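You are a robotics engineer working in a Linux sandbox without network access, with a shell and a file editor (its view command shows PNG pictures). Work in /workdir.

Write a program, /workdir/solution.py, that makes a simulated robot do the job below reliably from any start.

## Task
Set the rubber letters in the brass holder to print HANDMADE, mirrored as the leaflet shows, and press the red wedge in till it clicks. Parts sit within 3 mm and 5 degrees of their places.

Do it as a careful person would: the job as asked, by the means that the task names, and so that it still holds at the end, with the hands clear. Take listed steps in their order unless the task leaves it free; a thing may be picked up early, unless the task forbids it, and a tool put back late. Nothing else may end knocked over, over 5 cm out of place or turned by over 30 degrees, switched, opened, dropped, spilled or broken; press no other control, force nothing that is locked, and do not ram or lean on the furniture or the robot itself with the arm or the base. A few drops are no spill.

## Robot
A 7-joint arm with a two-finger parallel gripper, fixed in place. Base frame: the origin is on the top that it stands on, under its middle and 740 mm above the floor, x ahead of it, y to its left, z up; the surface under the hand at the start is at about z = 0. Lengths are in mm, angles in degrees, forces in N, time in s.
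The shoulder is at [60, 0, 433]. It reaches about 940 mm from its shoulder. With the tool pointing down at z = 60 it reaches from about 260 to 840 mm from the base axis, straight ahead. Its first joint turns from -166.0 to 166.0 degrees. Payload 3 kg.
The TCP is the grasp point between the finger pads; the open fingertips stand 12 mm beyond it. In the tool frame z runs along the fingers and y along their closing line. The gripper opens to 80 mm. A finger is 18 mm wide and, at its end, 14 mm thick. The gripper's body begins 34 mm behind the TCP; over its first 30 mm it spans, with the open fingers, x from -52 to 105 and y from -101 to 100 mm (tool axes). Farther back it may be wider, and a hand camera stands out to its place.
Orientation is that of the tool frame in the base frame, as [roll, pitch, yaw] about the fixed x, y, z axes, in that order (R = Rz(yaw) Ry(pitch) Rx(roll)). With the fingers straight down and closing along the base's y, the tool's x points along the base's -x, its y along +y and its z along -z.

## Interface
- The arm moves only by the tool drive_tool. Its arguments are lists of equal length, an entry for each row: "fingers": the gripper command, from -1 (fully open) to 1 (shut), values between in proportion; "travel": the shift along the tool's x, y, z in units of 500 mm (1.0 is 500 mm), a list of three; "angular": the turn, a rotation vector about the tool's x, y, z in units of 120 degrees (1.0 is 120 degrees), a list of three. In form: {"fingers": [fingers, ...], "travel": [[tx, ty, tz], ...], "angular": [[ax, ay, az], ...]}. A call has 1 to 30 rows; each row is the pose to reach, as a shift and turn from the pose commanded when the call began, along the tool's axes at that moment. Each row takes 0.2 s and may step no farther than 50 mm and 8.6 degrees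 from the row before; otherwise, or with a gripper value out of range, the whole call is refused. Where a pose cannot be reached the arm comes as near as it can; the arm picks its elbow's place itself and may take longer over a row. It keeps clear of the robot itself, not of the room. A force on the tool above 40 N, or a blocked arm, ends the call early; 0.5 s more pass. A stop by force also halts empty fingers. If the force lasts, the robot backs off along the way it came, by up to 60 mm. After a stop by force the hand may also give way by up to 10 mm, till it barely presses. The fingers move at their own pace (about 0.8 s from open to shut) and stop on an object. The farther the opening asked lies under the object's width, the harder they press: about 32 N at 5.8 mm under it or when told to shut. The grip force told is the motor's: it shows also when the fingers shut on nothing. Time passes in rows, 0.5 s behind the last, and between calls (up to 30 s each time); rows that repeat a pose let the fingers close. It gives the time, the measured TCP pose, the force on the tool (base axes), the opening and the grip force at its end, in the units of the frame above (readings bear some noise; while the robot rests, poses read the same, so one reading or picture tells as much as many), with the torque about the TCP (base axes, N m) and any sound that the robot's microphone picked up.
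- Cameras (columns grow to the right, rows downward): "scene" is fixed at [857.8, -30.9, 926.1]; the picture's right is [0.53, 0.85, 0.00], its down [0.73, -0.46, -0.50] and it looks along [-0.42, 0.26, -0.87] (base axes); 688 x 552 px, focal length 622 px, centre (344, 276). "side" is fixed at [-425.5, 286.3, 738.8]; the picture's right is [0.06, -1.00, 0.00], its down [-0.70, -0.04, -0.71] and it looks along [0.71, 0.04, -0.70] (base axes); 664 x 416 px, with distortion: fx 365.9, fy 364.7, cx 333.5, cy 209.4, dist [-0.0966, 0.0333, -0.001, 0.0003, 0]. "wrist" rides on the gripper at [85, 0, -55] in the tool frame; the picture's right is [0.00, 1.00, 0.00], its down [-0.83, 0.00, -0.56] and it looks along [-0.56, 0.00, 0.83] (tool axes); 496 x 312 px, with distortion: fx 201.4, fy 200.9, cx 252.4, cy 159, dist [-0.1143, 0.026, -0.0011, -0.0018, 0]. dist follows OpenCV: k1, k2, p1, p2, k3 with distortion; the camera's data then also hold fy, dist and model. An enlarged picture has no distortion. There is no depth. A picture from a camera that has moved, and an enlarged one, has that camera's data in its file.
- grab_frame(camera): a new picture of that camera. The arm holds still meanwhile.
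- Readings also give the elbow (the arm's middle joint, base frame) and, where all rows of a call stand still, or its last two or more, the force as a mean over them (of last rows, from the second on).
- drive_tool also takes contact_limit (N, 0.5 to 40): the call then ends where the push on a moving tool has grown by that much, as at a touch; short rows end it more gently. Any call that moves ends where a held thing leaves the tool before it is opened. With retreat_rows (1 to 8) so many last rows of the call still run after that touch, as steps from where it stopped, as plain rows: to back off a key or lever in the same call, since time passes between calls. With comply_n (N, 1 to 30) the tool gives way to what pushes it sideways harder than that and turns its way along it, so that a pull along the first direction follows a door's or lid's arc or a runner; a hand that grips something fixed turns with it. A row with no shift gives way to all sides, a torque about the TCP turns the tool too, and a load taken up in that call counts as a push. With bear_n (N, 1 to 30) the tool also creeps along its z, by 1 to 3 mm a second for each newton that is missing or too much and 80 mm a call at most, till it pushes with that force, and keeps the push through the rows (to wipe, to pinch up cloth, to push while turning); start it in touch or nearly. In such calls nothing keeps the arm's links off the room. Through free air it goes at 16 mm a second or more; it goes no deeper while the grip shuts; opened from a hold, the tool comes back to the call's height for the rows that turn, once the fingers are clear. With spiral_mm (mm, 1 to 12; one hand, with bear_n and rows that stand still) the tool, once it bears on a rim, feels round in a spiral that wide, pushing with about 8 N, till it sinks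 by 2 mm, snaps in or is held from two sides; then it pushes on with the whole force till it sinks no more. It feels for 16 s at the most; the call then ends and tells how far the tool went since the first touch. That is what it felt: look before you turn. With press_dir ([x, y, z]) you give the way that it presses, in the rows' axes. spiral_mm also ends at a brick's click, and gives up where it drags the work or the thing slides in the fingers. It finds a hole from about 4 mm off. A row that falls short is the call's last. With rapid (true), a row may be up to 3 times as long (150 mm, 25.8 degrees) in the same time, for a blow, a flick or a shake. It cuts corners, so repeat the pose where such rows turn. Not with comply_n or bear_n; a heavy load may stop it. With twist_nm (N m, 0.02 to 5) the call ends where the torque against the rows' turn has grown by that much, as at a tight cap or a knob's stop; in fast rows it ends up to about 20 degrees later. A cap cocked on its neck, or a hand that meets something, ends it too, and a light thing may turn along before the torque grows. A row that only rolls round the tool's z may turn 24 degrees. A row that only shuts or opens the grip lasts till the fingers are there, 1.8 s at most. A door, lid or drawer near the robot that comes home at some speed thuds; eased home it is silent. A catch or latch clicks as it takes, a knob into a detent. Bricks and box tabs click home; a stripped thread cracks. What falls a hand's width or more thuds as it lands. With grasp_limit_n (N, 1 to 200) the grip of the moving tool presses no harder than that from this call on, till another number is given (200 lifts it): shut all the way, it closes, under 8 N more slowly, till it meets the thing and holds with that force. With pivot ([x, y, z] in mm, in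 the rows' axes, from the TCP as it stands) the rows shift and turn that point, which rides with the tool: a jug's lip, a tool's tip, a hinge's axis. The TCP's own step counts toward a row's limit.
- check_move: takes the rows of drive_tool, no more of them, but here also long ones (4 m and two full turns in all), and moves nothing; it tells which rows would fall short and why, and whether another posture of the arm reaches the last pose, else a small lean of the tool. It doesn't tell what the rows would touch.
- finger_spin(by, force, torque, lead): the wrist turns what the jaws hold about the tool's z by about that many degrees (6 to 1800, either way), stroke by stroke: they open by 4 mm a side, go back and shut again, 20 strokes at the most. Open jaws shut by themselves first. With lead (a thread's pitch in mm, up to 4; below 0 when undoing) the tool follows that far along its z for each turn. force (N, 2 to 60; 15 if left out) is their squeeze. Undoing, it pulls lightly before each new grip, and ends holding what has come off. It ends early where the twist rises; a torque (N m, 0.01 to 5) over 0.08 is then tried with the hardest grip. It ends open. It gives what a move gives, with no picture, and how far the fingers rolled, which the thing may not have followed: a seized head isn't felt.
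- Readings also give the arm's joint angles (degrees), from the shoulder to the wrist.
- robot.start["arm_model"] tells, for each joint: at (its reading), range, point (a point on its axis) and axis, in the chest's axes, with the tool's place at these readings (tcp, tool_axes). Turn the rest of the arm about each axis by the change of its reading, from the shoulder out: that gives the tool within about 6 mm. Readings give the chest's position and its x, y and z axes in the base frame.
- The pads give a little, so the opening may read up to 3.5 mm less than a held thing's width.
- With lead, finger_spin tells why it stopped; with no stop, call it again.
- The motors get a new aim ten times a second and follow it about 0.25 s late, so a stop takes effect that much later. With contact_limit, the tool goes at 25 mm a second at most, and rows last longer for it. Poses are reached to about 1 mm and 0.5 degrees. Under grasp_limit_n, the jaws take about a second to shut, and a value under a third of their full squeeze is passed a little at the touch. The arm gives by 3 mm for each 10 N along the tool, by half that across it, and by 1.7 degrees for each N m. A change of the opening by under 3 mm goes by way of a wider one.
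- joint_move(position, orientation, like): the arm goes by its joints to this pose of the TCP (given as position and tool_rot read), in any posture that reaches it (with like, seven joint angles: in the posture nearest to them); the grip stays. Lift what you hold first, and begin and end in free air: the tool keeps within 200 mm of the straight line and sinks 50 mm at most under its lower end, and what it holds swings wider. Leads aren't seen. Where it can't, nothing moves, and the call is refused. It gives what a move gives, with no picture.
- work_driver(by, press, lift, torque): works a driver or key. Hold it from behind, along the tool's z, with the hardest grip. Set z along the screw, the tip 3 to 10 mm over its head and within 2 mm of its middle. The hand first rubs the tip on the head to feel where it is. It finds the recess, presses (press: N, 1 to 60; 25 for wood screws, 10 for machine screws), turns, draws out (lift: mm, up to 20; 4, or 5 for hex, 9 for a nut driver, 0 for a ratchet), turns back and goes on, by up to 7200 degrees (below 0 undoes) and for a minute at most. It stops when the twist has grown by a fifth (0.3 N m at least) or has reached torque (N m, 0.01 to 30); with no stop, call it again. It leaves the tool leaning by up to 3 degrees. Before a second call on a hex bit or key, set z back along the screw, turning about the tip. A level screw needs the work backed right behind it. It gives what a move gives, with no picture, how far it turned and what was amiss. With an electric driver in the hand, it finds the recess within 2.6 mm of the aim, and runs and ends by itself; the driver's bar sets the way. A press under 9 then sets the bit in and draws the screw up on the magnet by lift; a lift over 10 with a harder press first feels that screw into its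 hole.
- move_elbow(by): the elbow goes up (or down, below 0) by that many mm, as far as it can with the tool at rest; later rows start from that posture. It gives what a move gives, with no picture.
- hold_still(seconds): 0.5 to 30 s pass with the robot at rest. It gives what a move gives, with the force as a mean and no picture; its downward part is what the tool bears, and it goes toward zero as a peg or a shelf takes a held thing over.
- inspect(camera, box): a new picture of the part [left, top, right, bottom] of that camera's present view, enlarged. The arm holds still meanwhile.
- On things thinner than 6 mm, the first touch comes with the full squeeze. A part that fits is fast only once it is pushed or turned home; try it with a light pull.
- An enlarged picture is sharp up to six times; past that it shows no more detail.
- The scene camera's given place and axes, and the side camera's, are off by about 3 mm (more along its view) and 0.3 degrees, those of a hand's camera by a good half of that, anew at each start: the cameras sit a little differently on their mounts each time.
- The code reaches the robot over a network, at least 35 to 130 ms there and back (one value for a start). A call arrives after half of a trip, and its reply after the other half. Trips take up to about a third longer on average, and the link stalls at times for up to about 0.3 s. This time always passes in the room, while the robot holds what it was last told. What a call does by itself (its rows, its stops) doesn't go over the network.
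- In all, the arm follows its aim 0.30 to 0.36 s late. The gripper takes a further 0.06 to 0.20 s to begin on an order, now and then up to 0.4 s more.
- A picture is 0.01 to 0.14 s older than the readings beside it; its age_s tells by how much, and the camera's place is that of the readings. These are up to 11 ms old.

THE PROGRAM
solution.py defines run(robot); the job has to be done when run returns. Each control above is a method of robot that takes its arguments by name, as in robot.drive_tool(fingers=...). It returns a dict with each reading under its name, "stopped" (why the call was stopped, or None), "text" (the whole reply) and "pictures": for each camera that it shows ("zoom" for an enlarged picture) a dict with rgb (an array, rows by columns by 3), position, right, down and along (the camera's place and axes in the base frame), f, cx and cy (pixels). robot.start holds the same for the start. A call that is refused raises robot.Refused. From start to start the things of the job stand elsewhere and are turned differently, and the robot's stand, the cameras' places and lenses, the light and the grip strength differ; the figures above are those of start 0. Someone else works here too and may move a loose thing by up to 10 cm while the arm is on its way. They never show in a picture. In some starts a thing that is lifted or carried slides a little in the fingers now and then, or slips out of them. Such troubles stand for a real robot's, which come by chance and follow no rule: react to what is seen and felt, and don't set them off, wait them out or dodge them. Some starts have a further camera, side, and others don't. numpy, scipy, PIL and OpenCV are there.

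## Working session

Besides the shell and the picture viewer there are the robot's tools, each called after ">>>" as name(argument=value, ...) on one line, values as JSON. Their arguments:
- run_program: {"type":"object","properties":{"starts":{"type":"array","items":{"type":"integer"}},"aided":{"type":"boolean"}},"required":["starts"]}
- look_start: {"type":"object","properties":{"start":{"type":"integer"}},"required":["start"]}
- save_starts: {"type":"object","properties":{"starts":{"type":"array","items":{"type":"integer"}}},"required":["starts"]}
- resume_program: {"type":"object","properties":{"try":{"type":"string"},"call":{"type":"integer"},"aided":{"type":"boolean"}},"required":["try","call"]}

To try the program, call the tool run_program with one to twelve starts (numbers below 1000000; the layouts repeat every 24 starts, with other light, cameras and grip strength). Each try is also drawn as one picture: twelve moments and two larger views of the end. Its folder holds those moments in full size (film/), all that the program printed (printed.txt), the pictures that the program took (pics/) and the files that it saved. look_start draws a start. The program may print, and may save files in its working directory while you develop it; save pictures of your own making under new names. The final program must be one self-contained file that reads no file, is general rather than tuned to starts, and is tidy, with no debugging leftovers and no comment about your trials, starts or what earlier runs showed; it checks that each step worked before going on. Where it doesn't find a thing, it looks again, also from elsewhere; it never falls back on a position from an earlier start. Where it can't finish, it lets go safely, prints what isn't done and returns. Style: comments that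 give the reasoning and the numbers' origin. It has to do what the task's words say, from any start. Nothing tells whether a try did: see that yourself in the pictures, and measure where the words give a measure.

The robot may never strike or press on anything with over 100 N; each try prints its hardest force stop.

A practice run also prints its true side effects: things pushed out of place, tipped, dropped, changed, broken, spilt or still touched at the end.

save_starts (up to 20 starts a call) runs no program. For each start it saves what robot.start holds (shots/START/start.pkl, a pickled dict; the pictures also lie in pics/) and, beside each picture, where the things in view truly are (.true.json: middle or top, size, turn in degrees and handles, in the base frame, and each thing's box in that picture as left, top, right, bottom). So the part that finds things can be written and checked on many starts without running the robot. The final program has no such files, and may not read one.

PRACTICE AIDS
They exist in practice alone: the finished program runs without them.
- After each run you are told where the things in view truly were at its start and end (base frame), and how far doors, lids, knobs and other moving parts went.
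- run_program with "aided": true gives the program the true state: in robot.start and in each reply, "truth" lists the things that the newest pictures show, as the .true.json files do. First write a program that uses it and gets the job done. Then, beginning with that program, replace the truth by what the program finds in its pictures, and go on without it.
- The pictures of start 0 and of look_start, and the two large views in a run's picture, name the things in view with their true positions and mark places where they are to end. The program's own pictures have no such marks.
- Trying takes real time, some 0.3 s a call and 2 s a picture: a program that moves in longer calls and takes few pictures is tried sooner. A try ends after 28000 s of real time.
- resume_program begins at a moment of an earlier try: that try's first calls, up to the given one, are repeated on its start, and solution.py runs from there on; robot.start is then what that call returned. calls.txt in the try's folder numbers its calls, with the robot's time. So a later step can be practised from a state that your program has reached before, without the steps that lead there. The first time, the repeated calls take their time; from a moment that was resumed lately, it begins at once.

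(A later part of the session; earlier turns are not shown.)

View /workdir/pics/z.png

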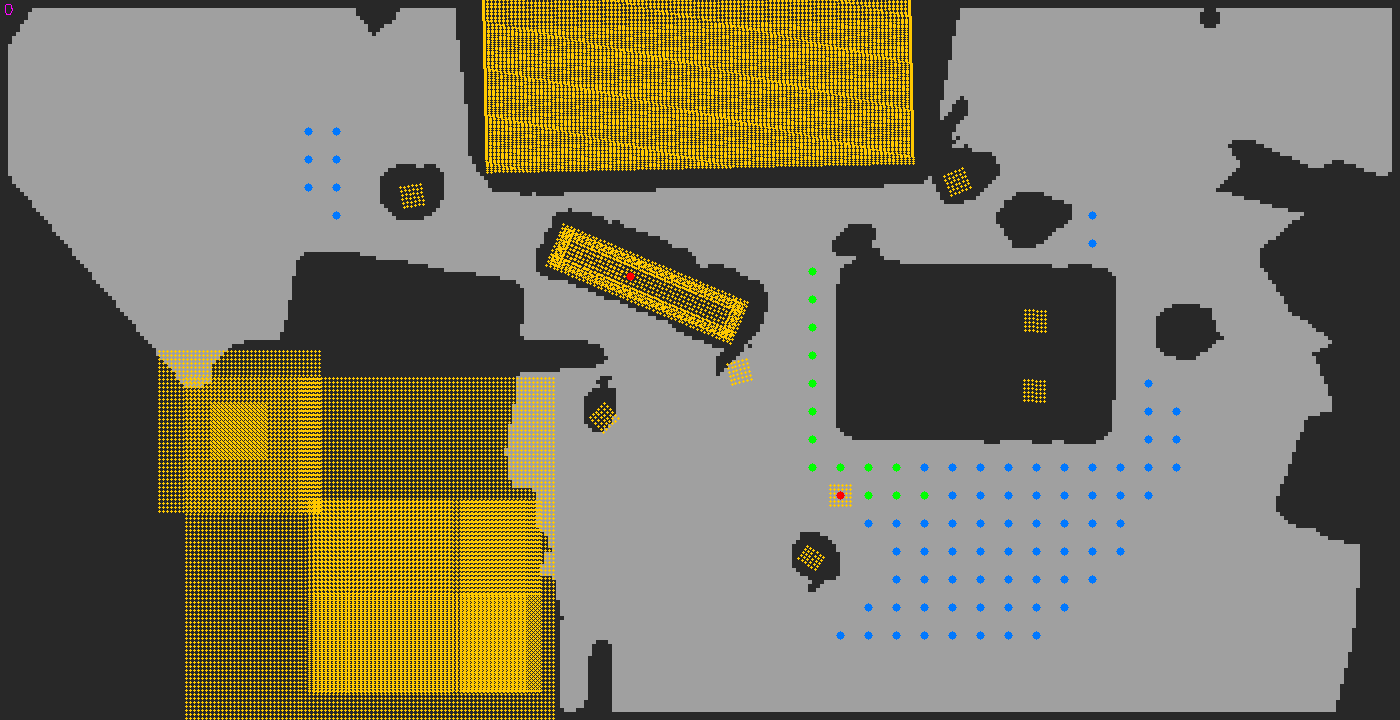

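```bash
cd /workdir; ls; wc -l src/*.py; ls runs | tail -30; ls dev
```

```text
__pycache__
data
dev
pics
runs
shots
solution.py
src
start0
tab.py
   179 src/10_base.py
    86 src/20_leaflet.py
   194 src/30_fit.py
   293 src/40_parts.py
   379 src/50_arm.py
   323 src/60_bench.py
   282 src/70_plan.py
   357 src/80_job.py
  2093 total
017_start2
017_start3
017_start5
017_start6
017_start7
018_start1
018_start10
018_start11
018_start12
018_start13
018_start15
018_start23
018_start3
018_start4
018_start5
018_start8
018_start9
019_start12
020_start16
020_start17
020_start20
020_start21
020_start22
020_start24
020_start26
020_start27
020_start30
020_start36
020_start39
020_start42
build.sh
ed.py
kin0.py
leaf.pkl
lg.sh
lib.py
mont.py
mounts.pkl
sum.py
t_17.py
t_d5.py
t_d6.py
t_d7.py
t_dims.py
t_dims2.py
t_dims3.py
t_dims4.py
t_find.py
t_g.py
t_h.py
t_leaf.py
t_p2.py
t_plan.py
t_plate.py
t_prof.py
t_read.py
t_sheet.py
t_w.py
t_wall.py
table.py
trace.py
u.py
x0.py
x1.py
x2.py
x_lean.py
```

```bash
cd /workdir; cat src/60_bench.py
```

```text
# ---------------------------------------------------------------------------------------------
# What is where on the bench
# ---------------------------------------------------------------------------------------------

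class Bench:
    """All that the hand camera and the fingers have told of the bench, and the looks that tell it."""

    CELL = 4.0

    def __init__(self, arm):
        self.arm, self.room = arm, arm.room
        self.holder, self.placed, self.loose = None, [], []
        self.doubts = []  # points where something warm was seen but not made out
        self.bumps = []  # boxes where a finger met something unseen, such as a board's edge
        self.lost = apply(self.room.frame, (0, -220, 0))  # where a search begins
        self.chart = self.room.frame @ shift(-700, -560)
        self.bare = np.zeros((180, 350), bool)
        self.cells = apply(self.chart, np.mgrid[0:1, 0:180, 0:350][::-1, 0].transpose(1, 2, 0) * self.CELL)

    def boxes(self, but=None):
        things = [piece.box for piece in self.placed + self.loose if piece is not but]
        return things + ([] if self.holder is None else moved(self.holder, HOLDER_BOXES))

    def obstacles(self, but=None):
        doubts = [box(pose(at * (1, 1, 0)), (-14, -14, 0), (14, 14, 45)) for at in self.doubts]
        return self.boxes(but) + self.bumps + doubts

    def is_bare(self, points):
        column, row, _ = np.moveaxis((apply(inverse(self.chart), points) / self.CELL).round().astype(int), -1, 0)
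        return self.bare[row.clip(0, self.bare.shape[0] - 1), column.clip(0, self.bare.shape[1] - 1)]

    def chart_bare(self, view):
        """Adds the bare bench in a view: smooth ground with a patch 90 mm wide, which no board has."""
        flat = view.flatten(blur(np.log(view.rgb.mean(-1) + 12), 0.8), self.chart, self.CELL, self.bare.shape[::-1])
        # A board's edge changes the brightness by 45 per cent within two cells; soft shadows by far less.
        smooth = np.hypot(*np.gradient(flat)) < 0.06
        smooth &= view.shows(self.cells, 3) & (length(self.cells - view.eye) < 600)
        smooth[smooth] = ~hidden(view.screens, view.eye, self.cells[smooth], 2)
        room = cv2.distanceTransform(np.pad(smooth, 1).astype(np.uint8), cv2.DIST_L2, 5)[1:-1, 1:-1] * self.CELL
        patches = cv2.connectedComponents((room > 9).astype(np.uint8))[1]
        self.bare |= np.isin(patches, patches[room > 45])

    def blobs(self, view, warm):
        """The middles and areas of warm things on the bench that nothing known accounts for."""
        rows, columns = np.nonzero(warm)
        ground = view.on_plane(np.c_[columns, rows], np.zeros(3))
        new = self.room.on_bench(ground) & (length(ground - view.eye) < 620)
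        new[new] = ~hidden(view.screens + self.boxes(), view.eye, ground[new], 4)
        left = np.zeros(warm.shape, np.uint8)
        left[rows[new], columns[new]] = 1
        _, _, sizes, middles = cv2.connectedComponentsWithStats(cv2.morphologyEx(left, cv2.MORPH_OPEN, np.ones((3, 3))))
        spots = view.on_plane(middles[1:], 15 * UP)
        areas = [size / view.scale(spot) ** 2 for size, spot in zip(sizes[1:, cv2.CC_STAT_AREA], spots)]
        # The smallest face that a piece can show, the wedge's head, has 300 mm2.
        return sorted([entry for entry in zip(areas, spots) if entry[0] > 170], key=lambda entry: -entry[0])

    def look(self, pieces=True):
        """Takes a picture from where the hand is and brings the list of things up to date."""
        view = self.arm.frame()
        self.chart_bare(view)
        warm = warmth(view) > 0.2

        def cold(spots, but=None):
            """The share of these points that is in plain view and isn't warm."""
            plain = view.shows(spots, 3) & (length(spots - view.eye) < 560)
            plain &= ~hidden(view.screens + [p.box for p in self.placed + self.loose if p is not but],
                             view.eye, spots, 2)
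            return (plain & (sample(warm.astype(np.float32), view.project(spots)[None])[0] < 0.5)).mean()

        for piece in [p for p in self.loose if cold(apply(p.pose, p.shape.vertices * 0.5), p) > 0.6]:
            self.loose.remove(piece)
            self.lost = piece.centre
        self.doubts = [at for at in self.doubts if cold(at + corners((-5, -5, -5), (5, 5, 5))) < 0.6]
        if self.holder is not None and cold(apply(self.holder, skin((-90, -13, 20), (90, 13, 20), 13))) > 0.1:
            self.spot_holder(view, self.holder[:3, 3])
        examined, refitted = [], []
        while True:
            fresh = [(area, at) for area, at in self.blobs(view, warm)
                     if all(length(at - other) > 15 for other in examined)]
            if not fresh:
                return view
            area, at = fresh[0]
            # Next to a known piece it may be that piece, shifted or misjudged.
            beside = [p for p in self.loose if length((p.centre - at)[:2]) < 35 and p not in refitted]
            if beside:
                refitted.append(beside[0])
                self.see(beside[0])
                continue
            examined.append(at)
            # A piece shows 1300 mm2 at the most, the holder 8800.
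            if not (area > 2000 and self.spot_holder(view, at)) and pieces:
                self.examine(at, 8 + 0.35 * np.sqrt(area))

    def close_up(self, points, border, but=None):
        view = self.arm.zoom(points, border)
        if view is not None:
            view.screens += self.boxes(but)
        return view

    def examine(self, at, radius, levels=(2,)):
        """Makes out the thing at a point in an enlarged picture."""
        view = self.close_up(at, radius + 22)
        found = [] if view is None else candidates(view, at, radius, levels)
        self.doubts = [other for other in self.doubts if length(other - at) > 25]
        if not found or found[0][0] < GOOD_FIT:
            self.doubts.append(at)
            return
        _, shape, T = found[0]
        bare = self.is_bare(T[:3, 3] + rectangle(26, 26, 0)).sum() > 2
        piece = Piece(shape, T, ON_HOLDER if levels[0] in ON_HOLDER else ON_BENCH[:1] if bare else ON_BENCH)
        piece.note(view, T)
        self.loose.append(piece)

    def see(self, piece):
        """Refits a piece from where the hand is; it is struck off if it is missing from a plain view."""
        view = self.close_up(piece.centre, 32, piece)
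        shown = 0 if view is None else in_view(view, piece.shape, piece.pose)
        found = shown > 0.4 and piece.refit(view)
        if shown > 0.7 and not found:
            self.loose.remove(piece)
            self.doubts.append(piece.centre)
            self.lost = piece.centre
        return found

    def study(self, piece):
        """Looks at a piece from the sides that tell what it is and how it is turned."""
        piece.studied = True
        lying = piece.shape is LETTER and abs(piece.pose[2, 2]) < 0.7
        facing = heading(piece.pose[:3, 2] if lying else -piece.pose[:3, 1])
        for sides in ((0, 180) if piece.name else (0,), (180,), (90, 270)):
            azimuths = [facing + side + off for side in sides for off in (-30, 0, 30)]
            if piece.oriented or piece not in self.loose:
                return
            if self.arm.look_from(piece.centre, 190, (45, 58), azimuths):
                self.see(piece)

    def set_holder(self, T):
        for piece in self.placed:
            piece.pose = T @ inverse(self.holder) @ piece.pose
        self.holder = T

    def holder_view(self, T, points, loose=True):
        view = self.arm.zoom(apply(T, points), 10)
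        if view is not None:
            view.screens += [piece.box for piece in self.loose if loose]
            view.screens += [(T @ inverse(self.holder) @ piece.pose, piece.shape.half) for piece in self.placed]
        return view

    def spot_holder(self, view, near):
        """Takes the large warm thing near a point for the holder, if it fits and shows its mark."""
        T, score = match_holder(view, near)
        for end in (T, T @ turn("z", 180)) if score > 0.35 else ():
            zoom = self.holder_view(end, HOLDER.vertices * (1.1, 1, 1), loose=False)
            found = zoom and fit_holder(zoom, end, 2)
            if found is not None and mark_seen(zoom, found):
                self.set_holder(found)
                # What was made out where the holder now proves to be was the holder or its row.
                footprint = box(found, (-104, -26, -50), (104, 26, 80))
                self.loose = [piece for piece in self.loose if gap_to(footprint, piece.centre) > 0]
                self.doubts = [at for at in self.doubts if gap_to(footprint, at) > 10]
                return True
        return False

    def track_holder(self):
        """Refits the holder, which is loose, about its last pose; false if it doesn't show there."""
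        lens, spots = self.arm.camera(), skin((-108, -22, 0), (108, 22, 25), 22)
        spots = spots[lens.shows(apply(self.holder, spots)) & ~hidden(lens.screens, lens.eye, apply(self.holder, spots))]
        zoom = self.holder_view(self.holder, spots) if len(spots) else None
        found = zoom and fit_holder(zoom, self.holder, 1)
        if found is None:
            return False
        # An end's steps show as parallel edges 3 to 4 mm apart, and from that end one may pass for
        # another. So such a view tells nothing new of a slide along the holder that is under 5 mm.
        eye, slide = apply(inverse(found), zoom.eye), apply(inverse(found), self.holder[:3, 3])[0]
        self.set_holder(found @ shift(slide) if abs(eye[0]) > abs(eye[1]) and abs(slide) < 5 else found)
        return True

    def calibrate(self):
        """Solves for the hand camera's place and the holder's, from far and near looks round it."""
        views, ends = [], [rectangle(20, 22, 15) + (x, 0, 0) for x in (-80, 80)]
        facing = heading(self.holder[:3, 0])
        for azimuth, distance, aim in ((0, 150, 70), (90, 260, 0), (180, 150, -70), (270, 260, 0)):
            if self.arm.look_from(apply(self.holder, (aim, 0, 15)), distance, (55, 70),
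                                  [facing + azimuth + off for off in (-25, 0, 25)]):
                parts = [ends[aim > 0] * (1, 1.6, 1)] if aim else [HOLDER.vertices] + ends
                views += [self.holder_view(self.holder, part) for part in parts]
        views, T, mount = [view for view in views if view is not None], self.holder, self.arm.mount
        for reaches in ((7, 5, 3, 2, 1.4, 1), (3, 2, 1.4, 1, 0.8, 0.6)):
            T, share, mount = fit(views, HOLDER, T, FLAT, reaches=reaches, mount=mount)
        if share > 0.55:
            self.holder, self.arm.mount = T, mount
        return share > 0.55

    def look_at_holder(self, sides, x=0.0, distance=190, elevations=(56, 45, 68)):
        """Measures the holder from one of these sides, counted from its red end; false if it isn't there."""
        # Seen square on, the errors at its two sides cancel.
        azimuths = [[heading(self.holder[:3, 0]) + side + off for side in sides for off in offs]
                    for offs in ((0,), (-25, 25))]
        if not any(self.arm.look_from(apply(self.holder, (x, 0, 25)), distance, elevations, each) for each in azimuths):
            return False
        if self.track_holder():
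            return True
        self.look(pieces=False)
        return False

    def find_holder(self, end=1):
        """Measures the holder, first from its red (1) or its plain end (-1); searches if it has gone."""
        looks = [((90 - 90 * end,), 45 * end), ((90, 270), 0), ((90 + 90 * end,), -45 * end),
                 (range(0, 360, 60), 0, 280)]
        for _ in range(3):
            last = self.holder
            if last is not None and any(self.look_at_holder(*look) for look in looks):
                return
            near = self.lost if last is None else last[:3, 3]
            if not self.search(near, lambda: self.holder is not last, pieces=False):
                break
        raise Stuck("the holder was not found")

    def search(self, near, done, radius=2000, pieces=True):
        """Looks over the bench within reach, from a point outwards, till done() holds.

        The second round looks from lower down, to see under the plate's edge and behind things.
        """
        spots = self.cells[4::8, 4::8].reshape(-1, 3) + 15 * UP
        spots = spots[(length((spots - self.arm.kinematics.points[0])[:, :2]) < 900) & (length(spots - near) < radius)
                      & (gap_to(PLATE, spots + 75 * UP) > -10) & (gap_to(self.room.sheet, spots) > 8)]
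        for elevations in ((75, 60, 45), (42, 55)):
            unseen = spots
            while len(unseen) and not done():
                crowd = (length(unseen[:, None] - unseen) < 150).sum(1)
                aim = unseen[np.argmax(crowd - length(unseen - near) / 9)]
                seen = length(unseen - aim) < 60
                if self.arm.look_from(aim, 330, elevations):
                    view = self.look(pieces)
                    seen |= (view.shows(unseen, 15) & (length(unseen - view.eye) < 520)
                             & ~hidden(view.screens, view.eye, unseen, 8))
                unseen = unseen[~seen]
        return done()

    def search_holder(self):
        """Looks for a piece that fell into or onto the holder, where its tint doesn't give it away."""
        if not self.look_at_holder((90, 270), 0, 220, (60, 45)):
            return
        doubts, known = list(self.doubts), list(self.loose)
        for x in range(-80, 100, 27):
            filled = any(length(apply(self.holder, (x, 0, 27)) - piece.centre) < 11 for piece in self.placed)
            self.examine(apply(self.holder, (x, 0, 55 if filled else 28)), 20, ON_HOLDER[2:] if filled else ON_HOLDER[:2])
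        # Among so many edges a wrong pose may fit too, but not from two sides.
        for piece in [piece for piece in self.loose if piece not in known]:
            aside = heading(piece.looks[0][0].eye - piece.centre) + np.array([-100, -70, 70, 100])
            if self.arm.look_from(piece.centre, 190, (58, 45), aside) and self.see(piece) and len(piece.looks) < 2:
                self.loose.remove(piece)
        self.doubts = doubts

    def missing(self):
        """The names of the pieces that are still needed and not known."""
        needed = collections.Counter(name for name, _ in STEPS[len(self.placed):])
        return needed - collections.Counter(piece.name for piece in self.loose)

    def unread(self):
        """The letters that have to be stood up to be read. The spare ones all stand upright."""
        return [piece for piece in self.loose if piece.name is None and piece.pose[2, 2] < 0.9]

    def take_stock(self):
        """Looks till all pieces still needed are known: where one was lost, in the holder, everywhere."""
        visited, near = [], self.lost * (1, 1, 0)

        def complete():
            while self.missing():
                unnamed = [piece for piece in self.loose if not (piece.name or piece.studied)]
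                doubts = [at for at in self.doubts if all(length(at - other) > 25 for other in visited)]
                if unnamed:
                    self.study(unnamed[0])
                elif sum(self.missing().values()) <= len(self.unread()):
                    break
                elif doubts:
                    visited.append(min(doubts, key=lambda at: length(at - self.arm.tool[:3, 3])))
                    self.clear_doubt(visited[-1])
                else:
                    return False
            return True

        if not self.search(near, complete, 130):
            if length(near - self.holder[:3, 3]) < 250 and self.arm.drops:
                self.search_holder()
            if not self.search(near, complete):
                self.search_holder()

    def clear_doubt(self, at):
        """Looks closely at what wasn't made out, from up to three sides."""
        for azimuths in (range(0, 360, 20), *(range(first, first + 90, 20) for first in (0, 120, 240))):
            if any(length(at - other) < 25 for other in self.doubts) and self.arm.look_from(at, 200, (65, 50), azimuths):
                self.look()

    def seated(self, step):
        """The piece of a step, if it shows from where the hand is in its slot and rightly turned; else None."""
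        name, slot = STEPS[step]
        shape, T = WEDGE if name == "wedge" else LETTER, self.holder @ slot
        view = self.arm.zoom(T[:3, 3] + 10 * UP, 28)
        if view is None:
            return None
        view.screens += [each for each in self.boxes() if length(each[0][:3, 3] - T[:3, 3]) > 9]
        found, share = fit([view], shape, T, (3, 0.3, 0.3, 0.5, 1, 0.5), T[:3, :3], (1.5, 1.5, 1, 0.7, 0.5))
        piece = Piece(shape, found, ON_HOLDER)
        piece.note(view, found)
        # The job allows 3 mm and 5 degrees; what is left of that is for the errors of this measure.
        distance, angle = apart(T, piece.pose)
        return piece if share > 0.5 and piece.name == name and distance < 2 and angle < 3 else None

    def check_row(self):
        """Checks the row from its labels' side. From the first fault on, its pieces count as loose."""
        for step in range(len(self.placed)):
            x = STEPS[step][1][0, 3]
            # One look serves three pieces; a piece that fails is given another from a different side.
            if step % 3 == 0:
                self.look_at_holder((270,), x + 20, 190, (45, 56))
            if not (self.seated(step) or self.look_at_holder((90, 0, 180), x) and self.seated(step)):
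                for piece in self.placed[step:]:
                    piece.put(piece.pose, ON_HOLDER)
                self.placed, self.loose = self.placed[:step], self.loose + self.placed[step:]
                return False
        return True
```

```bash
cd /workdir; cat src/80_job.py
```

```text
# ---------------------------------------------------------------------------------------------
# The job
# ---------------------------------------------------------------------------------------------

def squared(held):
    """A piece's pose in the hand once the pads lie flat on it: centred, with an axis along the closing line."""
    axis = held[:3, np.abs(held[1, :3]).argmax()]
    align = Rotation.align_vectors([(0, np.sign(axis[1]), 0)], [axis])[0].as_matrix()
    return pose(held[:3, 3] * (1, 0, 1), align @ held[:3, :3])


class Job:
    """The steps of the leaflet, each taken from what the bench shows at that moment."""

    def __init__(self, robot):
        self.arm = Arm(robot)
        self.bench = self.planner = None
        self.clicked = False

    def survey(self):
        """Finds the leaflet, which gives the room; then the holder, the camera's true place and the pieces."""
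        arm = self.arm
        views = [View(picture) for picture in arm.robot.start["pictures"].values()]
        leaflet, score = locate_leaflet(views)
        for _ in range(3):
            # The leaflet correlates by 0.55 and more, a wrong place by under 0.4.
            if score < 0.45:
                arm.move(shift(z=20) @ arm.tool @ turn("z", -80), contact_limit=5)
                views.append(arm.frame())
                leaflet, score = locate_leaflet(views)
        if score < 0.45:
            raise Stuck("the leaflet was not found")
        # The leaflet may stand 7 degrees askew, so till the wall is measured it is kept 30 mm farther off.
        arm.room, near = Room(arm.kinematics, leaflet, leaflet @ shift(y=-30)), []
        for x in (-120, 120):
            azimuths = [heading(-leaflet[:3, 1]) + off for off in (-20, 0, 20)]
            if arm.look_from(apply(leaflet, (x, 20, 90)), 380, (40, 55), azimuths):
                near.append(arm.frame())
        closer, score = locate_leaflet(near, leaflet) if near else (leaflet, 0)
        leaflet = closer if score > 0.45 else leaflet
        arm.room = Room(arm.kinematics, leaflet, square_to_wall(views + near, leaflet, arm.room.screens))
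        self.bench = Bench(arm)
        self.planner = Planner(self.bench)
        for _ in range(3):
            self.bench.find_holder()
            if self.bench.calibrate():
                break
        self.bench.take_stock()

    def leave(self, tool, shifts):
        """Backs out along a way from a tool pose."""
        for step in shifts:
            if not self.arm.move(pose(step) @ tool, 6, contact_limit=8):
                self.arm.move(pose(step) @ tool, 3, contact_limit=15)

    def take(self, piece, grip):
        """Grips a piece and lifts it, looking again on the way down; gives the grip as it came out, or None."""
        arm, bench, planned, known = self.arm, self.bench, piece.pose, (piece.name, piece.oriented)
        arm.grip(grip.width + PLAY)
        shifts, tool = grip.way.shifts, planned @ inverse(grip.held)
        if not arm.travel(grip.way.joints):
            self.planner.failures.append(tool)
            return None
        bench.look()
        for other in list(bench.loose):
            if other is not piece and length(other.centre - piece.centre) < 65 and not other.seen_closely:
                bench.see(other)
        for level in reversed(range(len(shifts))):
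            free = piece in bench.loose and arm.move(pose(shifts[level]) @ tool, 6, contact_limit=5)
            if free:
                bench.see(piece)
            elif piece in bench.loose:
                self.planner.failures.append(tool)
            distance, angle = apart(planned, piece.pose)
            fresh = piece.pose @ inverse(grip.held)
            room = self.planner.crowding(fresh, [grip.width + PLAY], bench.obstacles(piece), least=0.3)
            if not (free and piece in bench.loose and distance < 6 and angle < 8 and np.isfinite(room[0])
                    and (not known[1] or known == (piece.name, piece.oriented))):
                self.leave(tool, shifts[level:])
                return None
            tool = fresh
        arm.move(pose(shifts[0]) @ tool, 3, contact_limit=5)
        arm.move(tool, 2, contact_limit=4)
        if apart(arm.tool, tool)[0] > 2.5:
            # A finger has met something unseen: the next plan keeps both off where they are now.
            tips = [arm.tool @ turn("z", side) @ shift(y=grip.width / 2 + PLAY / 2) for side in (0, 180)]
            bench.bumps += [box(tip, (-9, 0, FINGERTIP), (9, 14, FINGERTIP + 6)) for tip in tips]
        elif arm.grip(0) > EMPTY:
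            held = inverse(arm.tool) @ piece.pose
            # The pads square the piece up, unless it jams by its edges as it stood.
            if not grip.askew or arm.reply["opening"] < 2 * np.abs(squared(held)[1, :3]) @ piece.shape.half + 1.5:
                held = squared(held)
            arm.load = (held, piece.shape.half)
            bench.loose.remove(piece)
            self.leave(arm.tool, shifts)
            return grip._replace(held=held)
        self.planner.failures.append(tool)
        arm.grip(grip.width + PLAY)
        self.leave(tool, shifts)
        return None

    def see_hold(self, piece, grip):
        """The grip with the piece as it now sits in the fingers, where it may have slid."""
        arm, held = self.arm, grip.held
        if arm.load is None or apart(held, squared(held))[1] > 1:
            return grip
        arm.load = None  # it must not hide itself
        view, axes = arm.zoom(apply(arm.tool @ held, piece.shape.vertices), 12), arm.tool[:3, :3]

        def refit(step):
            start = arm.tool @ shift(step[0], 0, step[1]) @ turn("y", step[2]) @ held
            return fit([view], piece.shape, start, (2, 0.3, 2, 0.3, 4, 0.3), axes, (2.5, 1.6, 1, 0.7, 0.5))

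        def merit(found):
            """Seen end on, a piece fits about as well turned; but it slides and turns only a little."""
            distance, angle = apart(arm.tool @ held, found[0])
            return found[1] - 0.006 * distance - 0.012 * angle

        T, share = refit((0, 0, 0))
        if share < 0.82:
            steps = itertools.product((0, -2.5, 2.5, -5, 5), (0, 3, 7), (0, -10, 10))
            T, share = max(map(refit, steps), key=merit)
        if share > 0.5:
            # The piece is in the middle of the fingers. What it seems to be off is the camera's error,
            # which is in the holder's pose as well, and cancels if it is kept.
            held = inverse(arm.tool) @ T
            held = shift(y=np.clip(held[1, 3], -1.5, 1.5)) @ squared(held)
        arm.load = (held, piece.shape.half)
        return grip._replace(held=held)

    def bring(self, piece, grip, slot):
        """Takes the piece in the hand to its slot, or to a spot on the bench, and lets go of it there."""
        arm, bench, planner = self.arm, self.bench, self.planner
        back = Place(piece.pose, grip.way, False)
        for attempt in range(7):
            slot = slot if attempt < 4 else None
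            place = planner.place(piece, grip, slot) or back
            if place.in_slot and arm.load is not None:
                # Above a slot the hand hides the holder's ends, so it is measured on the way there.
                bench.find_holder(1 if grip.held[0, 0] > 0 else -1)
                place = planner.place(piece, grip, slot) or back
            holder, arrived = bench.holder, arm.load is not None and arm.travel(place.way.joints)
            if arm.load is None:
                bench.lost = arm.drops[-1]
                return
            if not arrived:
                planner.failures.append(place.pose @ inverse(grip.held))
                continue
            bench.look()
            grip = self.see_hold(piece, grip)
            if not place.in_slot:
                if place is back or planner.spot_free(piece, grip, place):
                    return self.set_down(piece, grip, place)
            elif planner.blockers(slot):
                slot = None
            elif bench.holder is holder and planner.slot_place(piece, grip.held, grip.width, slot, 0.2):
                if self.insert(piece, grip, slot, place.way):
                    return
                slot = slot if bench.check_row() and attempt == 0 else None
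        raise Stuck("no place to set a piece down could be reached")

    def release(self, piece, grip, way, floors):
        """Opens the fingers, backs out and counts the piece as loose where it was let go."""
        arm, bench, tool = self.arm, self.bench, self.arm.tool
        if arm.load is None:
            bench.lost = arm.drops[-1]
        else:
            piece.put(tool @ grip.held, floors)
            bench.loose.append(piece)
        arm.load = None
        arm.grip(grip.width + PLAY)
        self.leave(tool, way.shifts)

    def set_down(self, piece, grip, place):
        """Lowers a piece till it touches the bench."""
        tool = place.pose @ inverse(grip.held)
        if all(self.arm.move(pose(step) @ tool, 6, contact_limit=4) for step in [*place.way.shifts[::-1], 8 * UP]):
            self.arm.move(shift(z=-8) @ tool, 1, contact_limit=2.5)
        self.release(piece, grip, place.way, ON_BENCH)
        if piece in self.bench.loose:
            self.bench.see(piece)

    def insert(self, piece, grip, slot, way):
        """Lowers a piece into the channel a little beyond its slot, slides it up to the row and seats it.

        False if it found no way in and is still held.
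        """
        arm, target = self.arm, self.bench.holder @ slot

        def at(x, y, z):
            return target @ shift(x, y, z) @ inverse(grip.held)

        def offset():
            return (inverse(target) @ arm.tool @ grip.held)[:3, 3]

        # The foot is at the row's top 36 mm up and at the rim 16 mm up. The channel has 0.4 mm of play
        # a side and the foot a chamfer of 1 mm, so tries that far apart leave no gap between them.
        arm.move(at(2.5, 0, 42), 6, contact_limit=5)
        for x, y in ((2.5, 0), (2.5, 1), (2.5, -1), (4, 2), (4, -2), (5.5, 0), (5.5, 1), (5.5, -1)):
            arm.move(at(x, y, max(offset()[2], 20)), 2, contact_limit=5)
            if arm.move(at(x, y, 20), 2, contact_limit=4):
                arm.settle(at(x, y, 20))
                arm.move(at(x, y, 8), 1.5, contact_limit=5)
            if arm.load is None or offset()[2] < 11:
                break
            arm.move(shift(z=4) @ arm.tool, 2)
        else:
            self.leave(at(*offset()[:2], 0), way.shifts)
            return False
        if arm.load is not None:
            if not arm.move(at(-1.2, *offset()[1:]), 0.6, contact_limit=2.5):
                arm.move(at(*(offset() + (0.4, 0, 0))))
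            heard = len(arm.sounds)
            arm.move(at(*offset()[:2], -3), 1, contact_limit=5)
            if piece.shape is WEDGE:
                self.press(heard, 20)
        self.release(piece, grip, way, ON_HOLDER)
        return True

    def press(self, heard, force):
        """Pushes straight down, with that force at the most, till the wedge clicks."""
        arm = self.arm
        for _ in range(12):
            self.clicked |= any("snap" in sound or "click" in sound for sound in arm.sounds[heard:])
            if self.clicked or abs(arm.reply["force"][2]) > force:
                return
            arm.move(shift(z=-2) @ arm.tool, 0.7)

    def press_wedge(self, wedge, slot):
        """Presses the wedge in with the shut fingers' tips."""
        arm = self.arm
        for tilt, yaw in itertools.product((0, 15, 30, -15), (0, 180)):
            held = inverse(shift(z=WEDGE.half[2] + 4) @ tool_down(yaw, tilt) @ shift(z=-FINGERTIP))
            place = self.planner.slot_place(wedge, held, 0, slot, 0.2)
            if place and arm.grip(0) < EMPTY and arm.travel(place.way.joints):
                heard, tool = len(arm.sounds), place.pose @ inverse(held)
                arm.move(pose(place.way.shifts[-1]) @ tool, 6, contact_limit=4)
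                arm.move(shift(z=-6) @ tool, 2, contact_limit=4)
                self.press(heard, 30)
                self.leave(tool, place.way.shifts)
                return

    def drag_holder(self):
        """Draws the holder a little away from what leaves the hand no room at a slot."""
        arm, bench = self.arm, self.bench
        bench.find_holder()
        plan = None if self.planner.slots_roomy(bench.holder) else self.planner.holder_drag()
        if plan is None:
            return
        (grip, drag), planned = plan, bench.holder
        tool = planned @ inverse(grip.held)
        arm.grip(grip.width + PLAY)
        if arm.travel(grip.way.joints):
            bench.look()
            if bench.holder is planned and arm.move(tool, 2, contact_limit=4) and abs(arm.grip(0) - grip.width) < 4:
                # The holder weighs 10 N, and sticks and slips at up to about twice that.
                any(arm.move(pose(drag) @ tool, 1, contact_limit=25) for _ in range(2))
                bench.set_holder(pose((arm.tool - tool)[:3, 3] * (1, 1, 0)) @ bench.holder)
            arm.grip(grip.width + PLAY)
            self.leave(arm.tool, grip.way.shifts)
        bench.find_holder()

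    def confirm(self, piece):
        """Adds a piece that is about in the next slot to the row, if a look finds it seated."""
        bench, step = self.bench, len(self.bench.placed)
        if piece.shape is WEDGE and not self.clicked:
            self.press_wedge(piece, STEPS[step][1])
        bench.loose.remove(piece)
        bench.placed.append(piece)
        seated = bench.seated(step) or bench.look_at_holder((270, 90), STEPS[step][1][0, 3]) and bench.seated(step)
        bench.placed.pop()
        if seated and (piece.shape is LETTER or self.clicked):
            bench.placed.append(seated)
            return True
        bench.loose.append(piece)
        return False

    def advance(self):
        """Does the next thing towards filling the first empty slot."""
        bench, planner = self.bench, self.planner
        name, slot = STEPS[len(bench.placed)]
        if name in bench.missing():
            bench.take_stock()
        wanted = sorted((piece for piece in bench.loose if piece.name == name),
                        key=lambda piece: length(piece.centre - (bench.holder @ slot)[:3, 3]))
        if wanted and length(apply(inverse(bench.holder @ slot), wanted[0].centre) * (1, 1, 0.3)) < 6:
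            if self.confirm(wanted[0]):
                # The wedge locks the row, so the row is checked before it and once more after it.
                if len(bench.placed) >= len(STEPS) - 1:
                    bench.check_row()
                return
            if self.clicked:
                raise Stuck("the wedge has clicked, but it doesn't show in its place")
        if not planner.slots_roomy(bench.holder):
            self.drag_holder()
        # Only pieces of the job are moved; one that is upright and unnamed may be a spare letter.
        needed = [piece for piece in bench.loose if piece.name in dict(STEPS)] + bench.unread()
        blockers = [piece for piece in planner.blockers(slot) if piece not in wanted[:1]]
        aside = [piece for piece in needed if piece not in wanted
                 and (piece.name is None and name in bench.missing()
                      or any(length(piece.centre - other.centre) < 80 for other in wanted))]
        if not blockers + wanted + aside:
            raise Stuck(f"{name} was not found")
        for piece in blockers + wanted + aside:
            bench.study(piece)
            aim = slot if piece.name == name and piece.oriented and not blockers else None
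            grip = piece in bench.loose and planner.grip(piece, aim)
            if grip:
                grip = self.take(piece, grip)
                if grip:
                    self.bring(piece, grip, aim)
                return
        # Nothing can be gripped as things are known: what was only suspected is dropped, and all is seen anew.
        bench.bumps, bench.doubts = [], []
        for piece in blockers + wanted:
            if piece in bench.loose and self.arm.look_from(piece.centre, 200, (70, 55, 40)):
                bench.look()
                if piece in bench.loose:
                    bench.see(piece)

    def work(self):
        self.survey()
        tries = collections.Counter()
        while len(self.bench.placed) < len(STEPS):
            step = len(self.bench.placed)
            tries[step] += 1
            # A piece that lies on its side takes three moves and a check; the rest is for mishaps.
            if tries[step] > 20:
                raise Stuck(f"{STEPS[step][0]} could not be set")
            if self.clicked and step < len(STEPS) - 1:
                raise Stuck("the wedge has locked a row that isn't right")
            self.advance()

    def stand_back(self):
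        """Sets down whatever is still held, straight below, and ends with the hand open and high."""
        arm = self.arm
        if arm.load is not None:
            top = arm.tool
            arm.move(pose(top[:3, 3] * (1, 1, 0), top[:3, :3]), 2, contact_limit=3)
            arm.load = None
            arm.grip(arm.reply["opening"] + PLAY)
            arm.move(top, 6, contact_limit=8)
        if self.bench is not None and self.bench.holder is not None:
            arm.look_from(self.bench.holder[:3, 3], 340, (70, 56))
            arm.grip(80)


def run(robot):
    job = Job(robot)
    try:
        job.work()
        print("HANDMADE is set, and the wedge has clicked in.")
    except Stuck as reason:
        done = len(job.bench.placed) if job.bench else 0
        print(f"Not finished: {reason}. Not done: {', '.join(name for name, _ in STEPS[done:])}.")
    job.stand_back()
```

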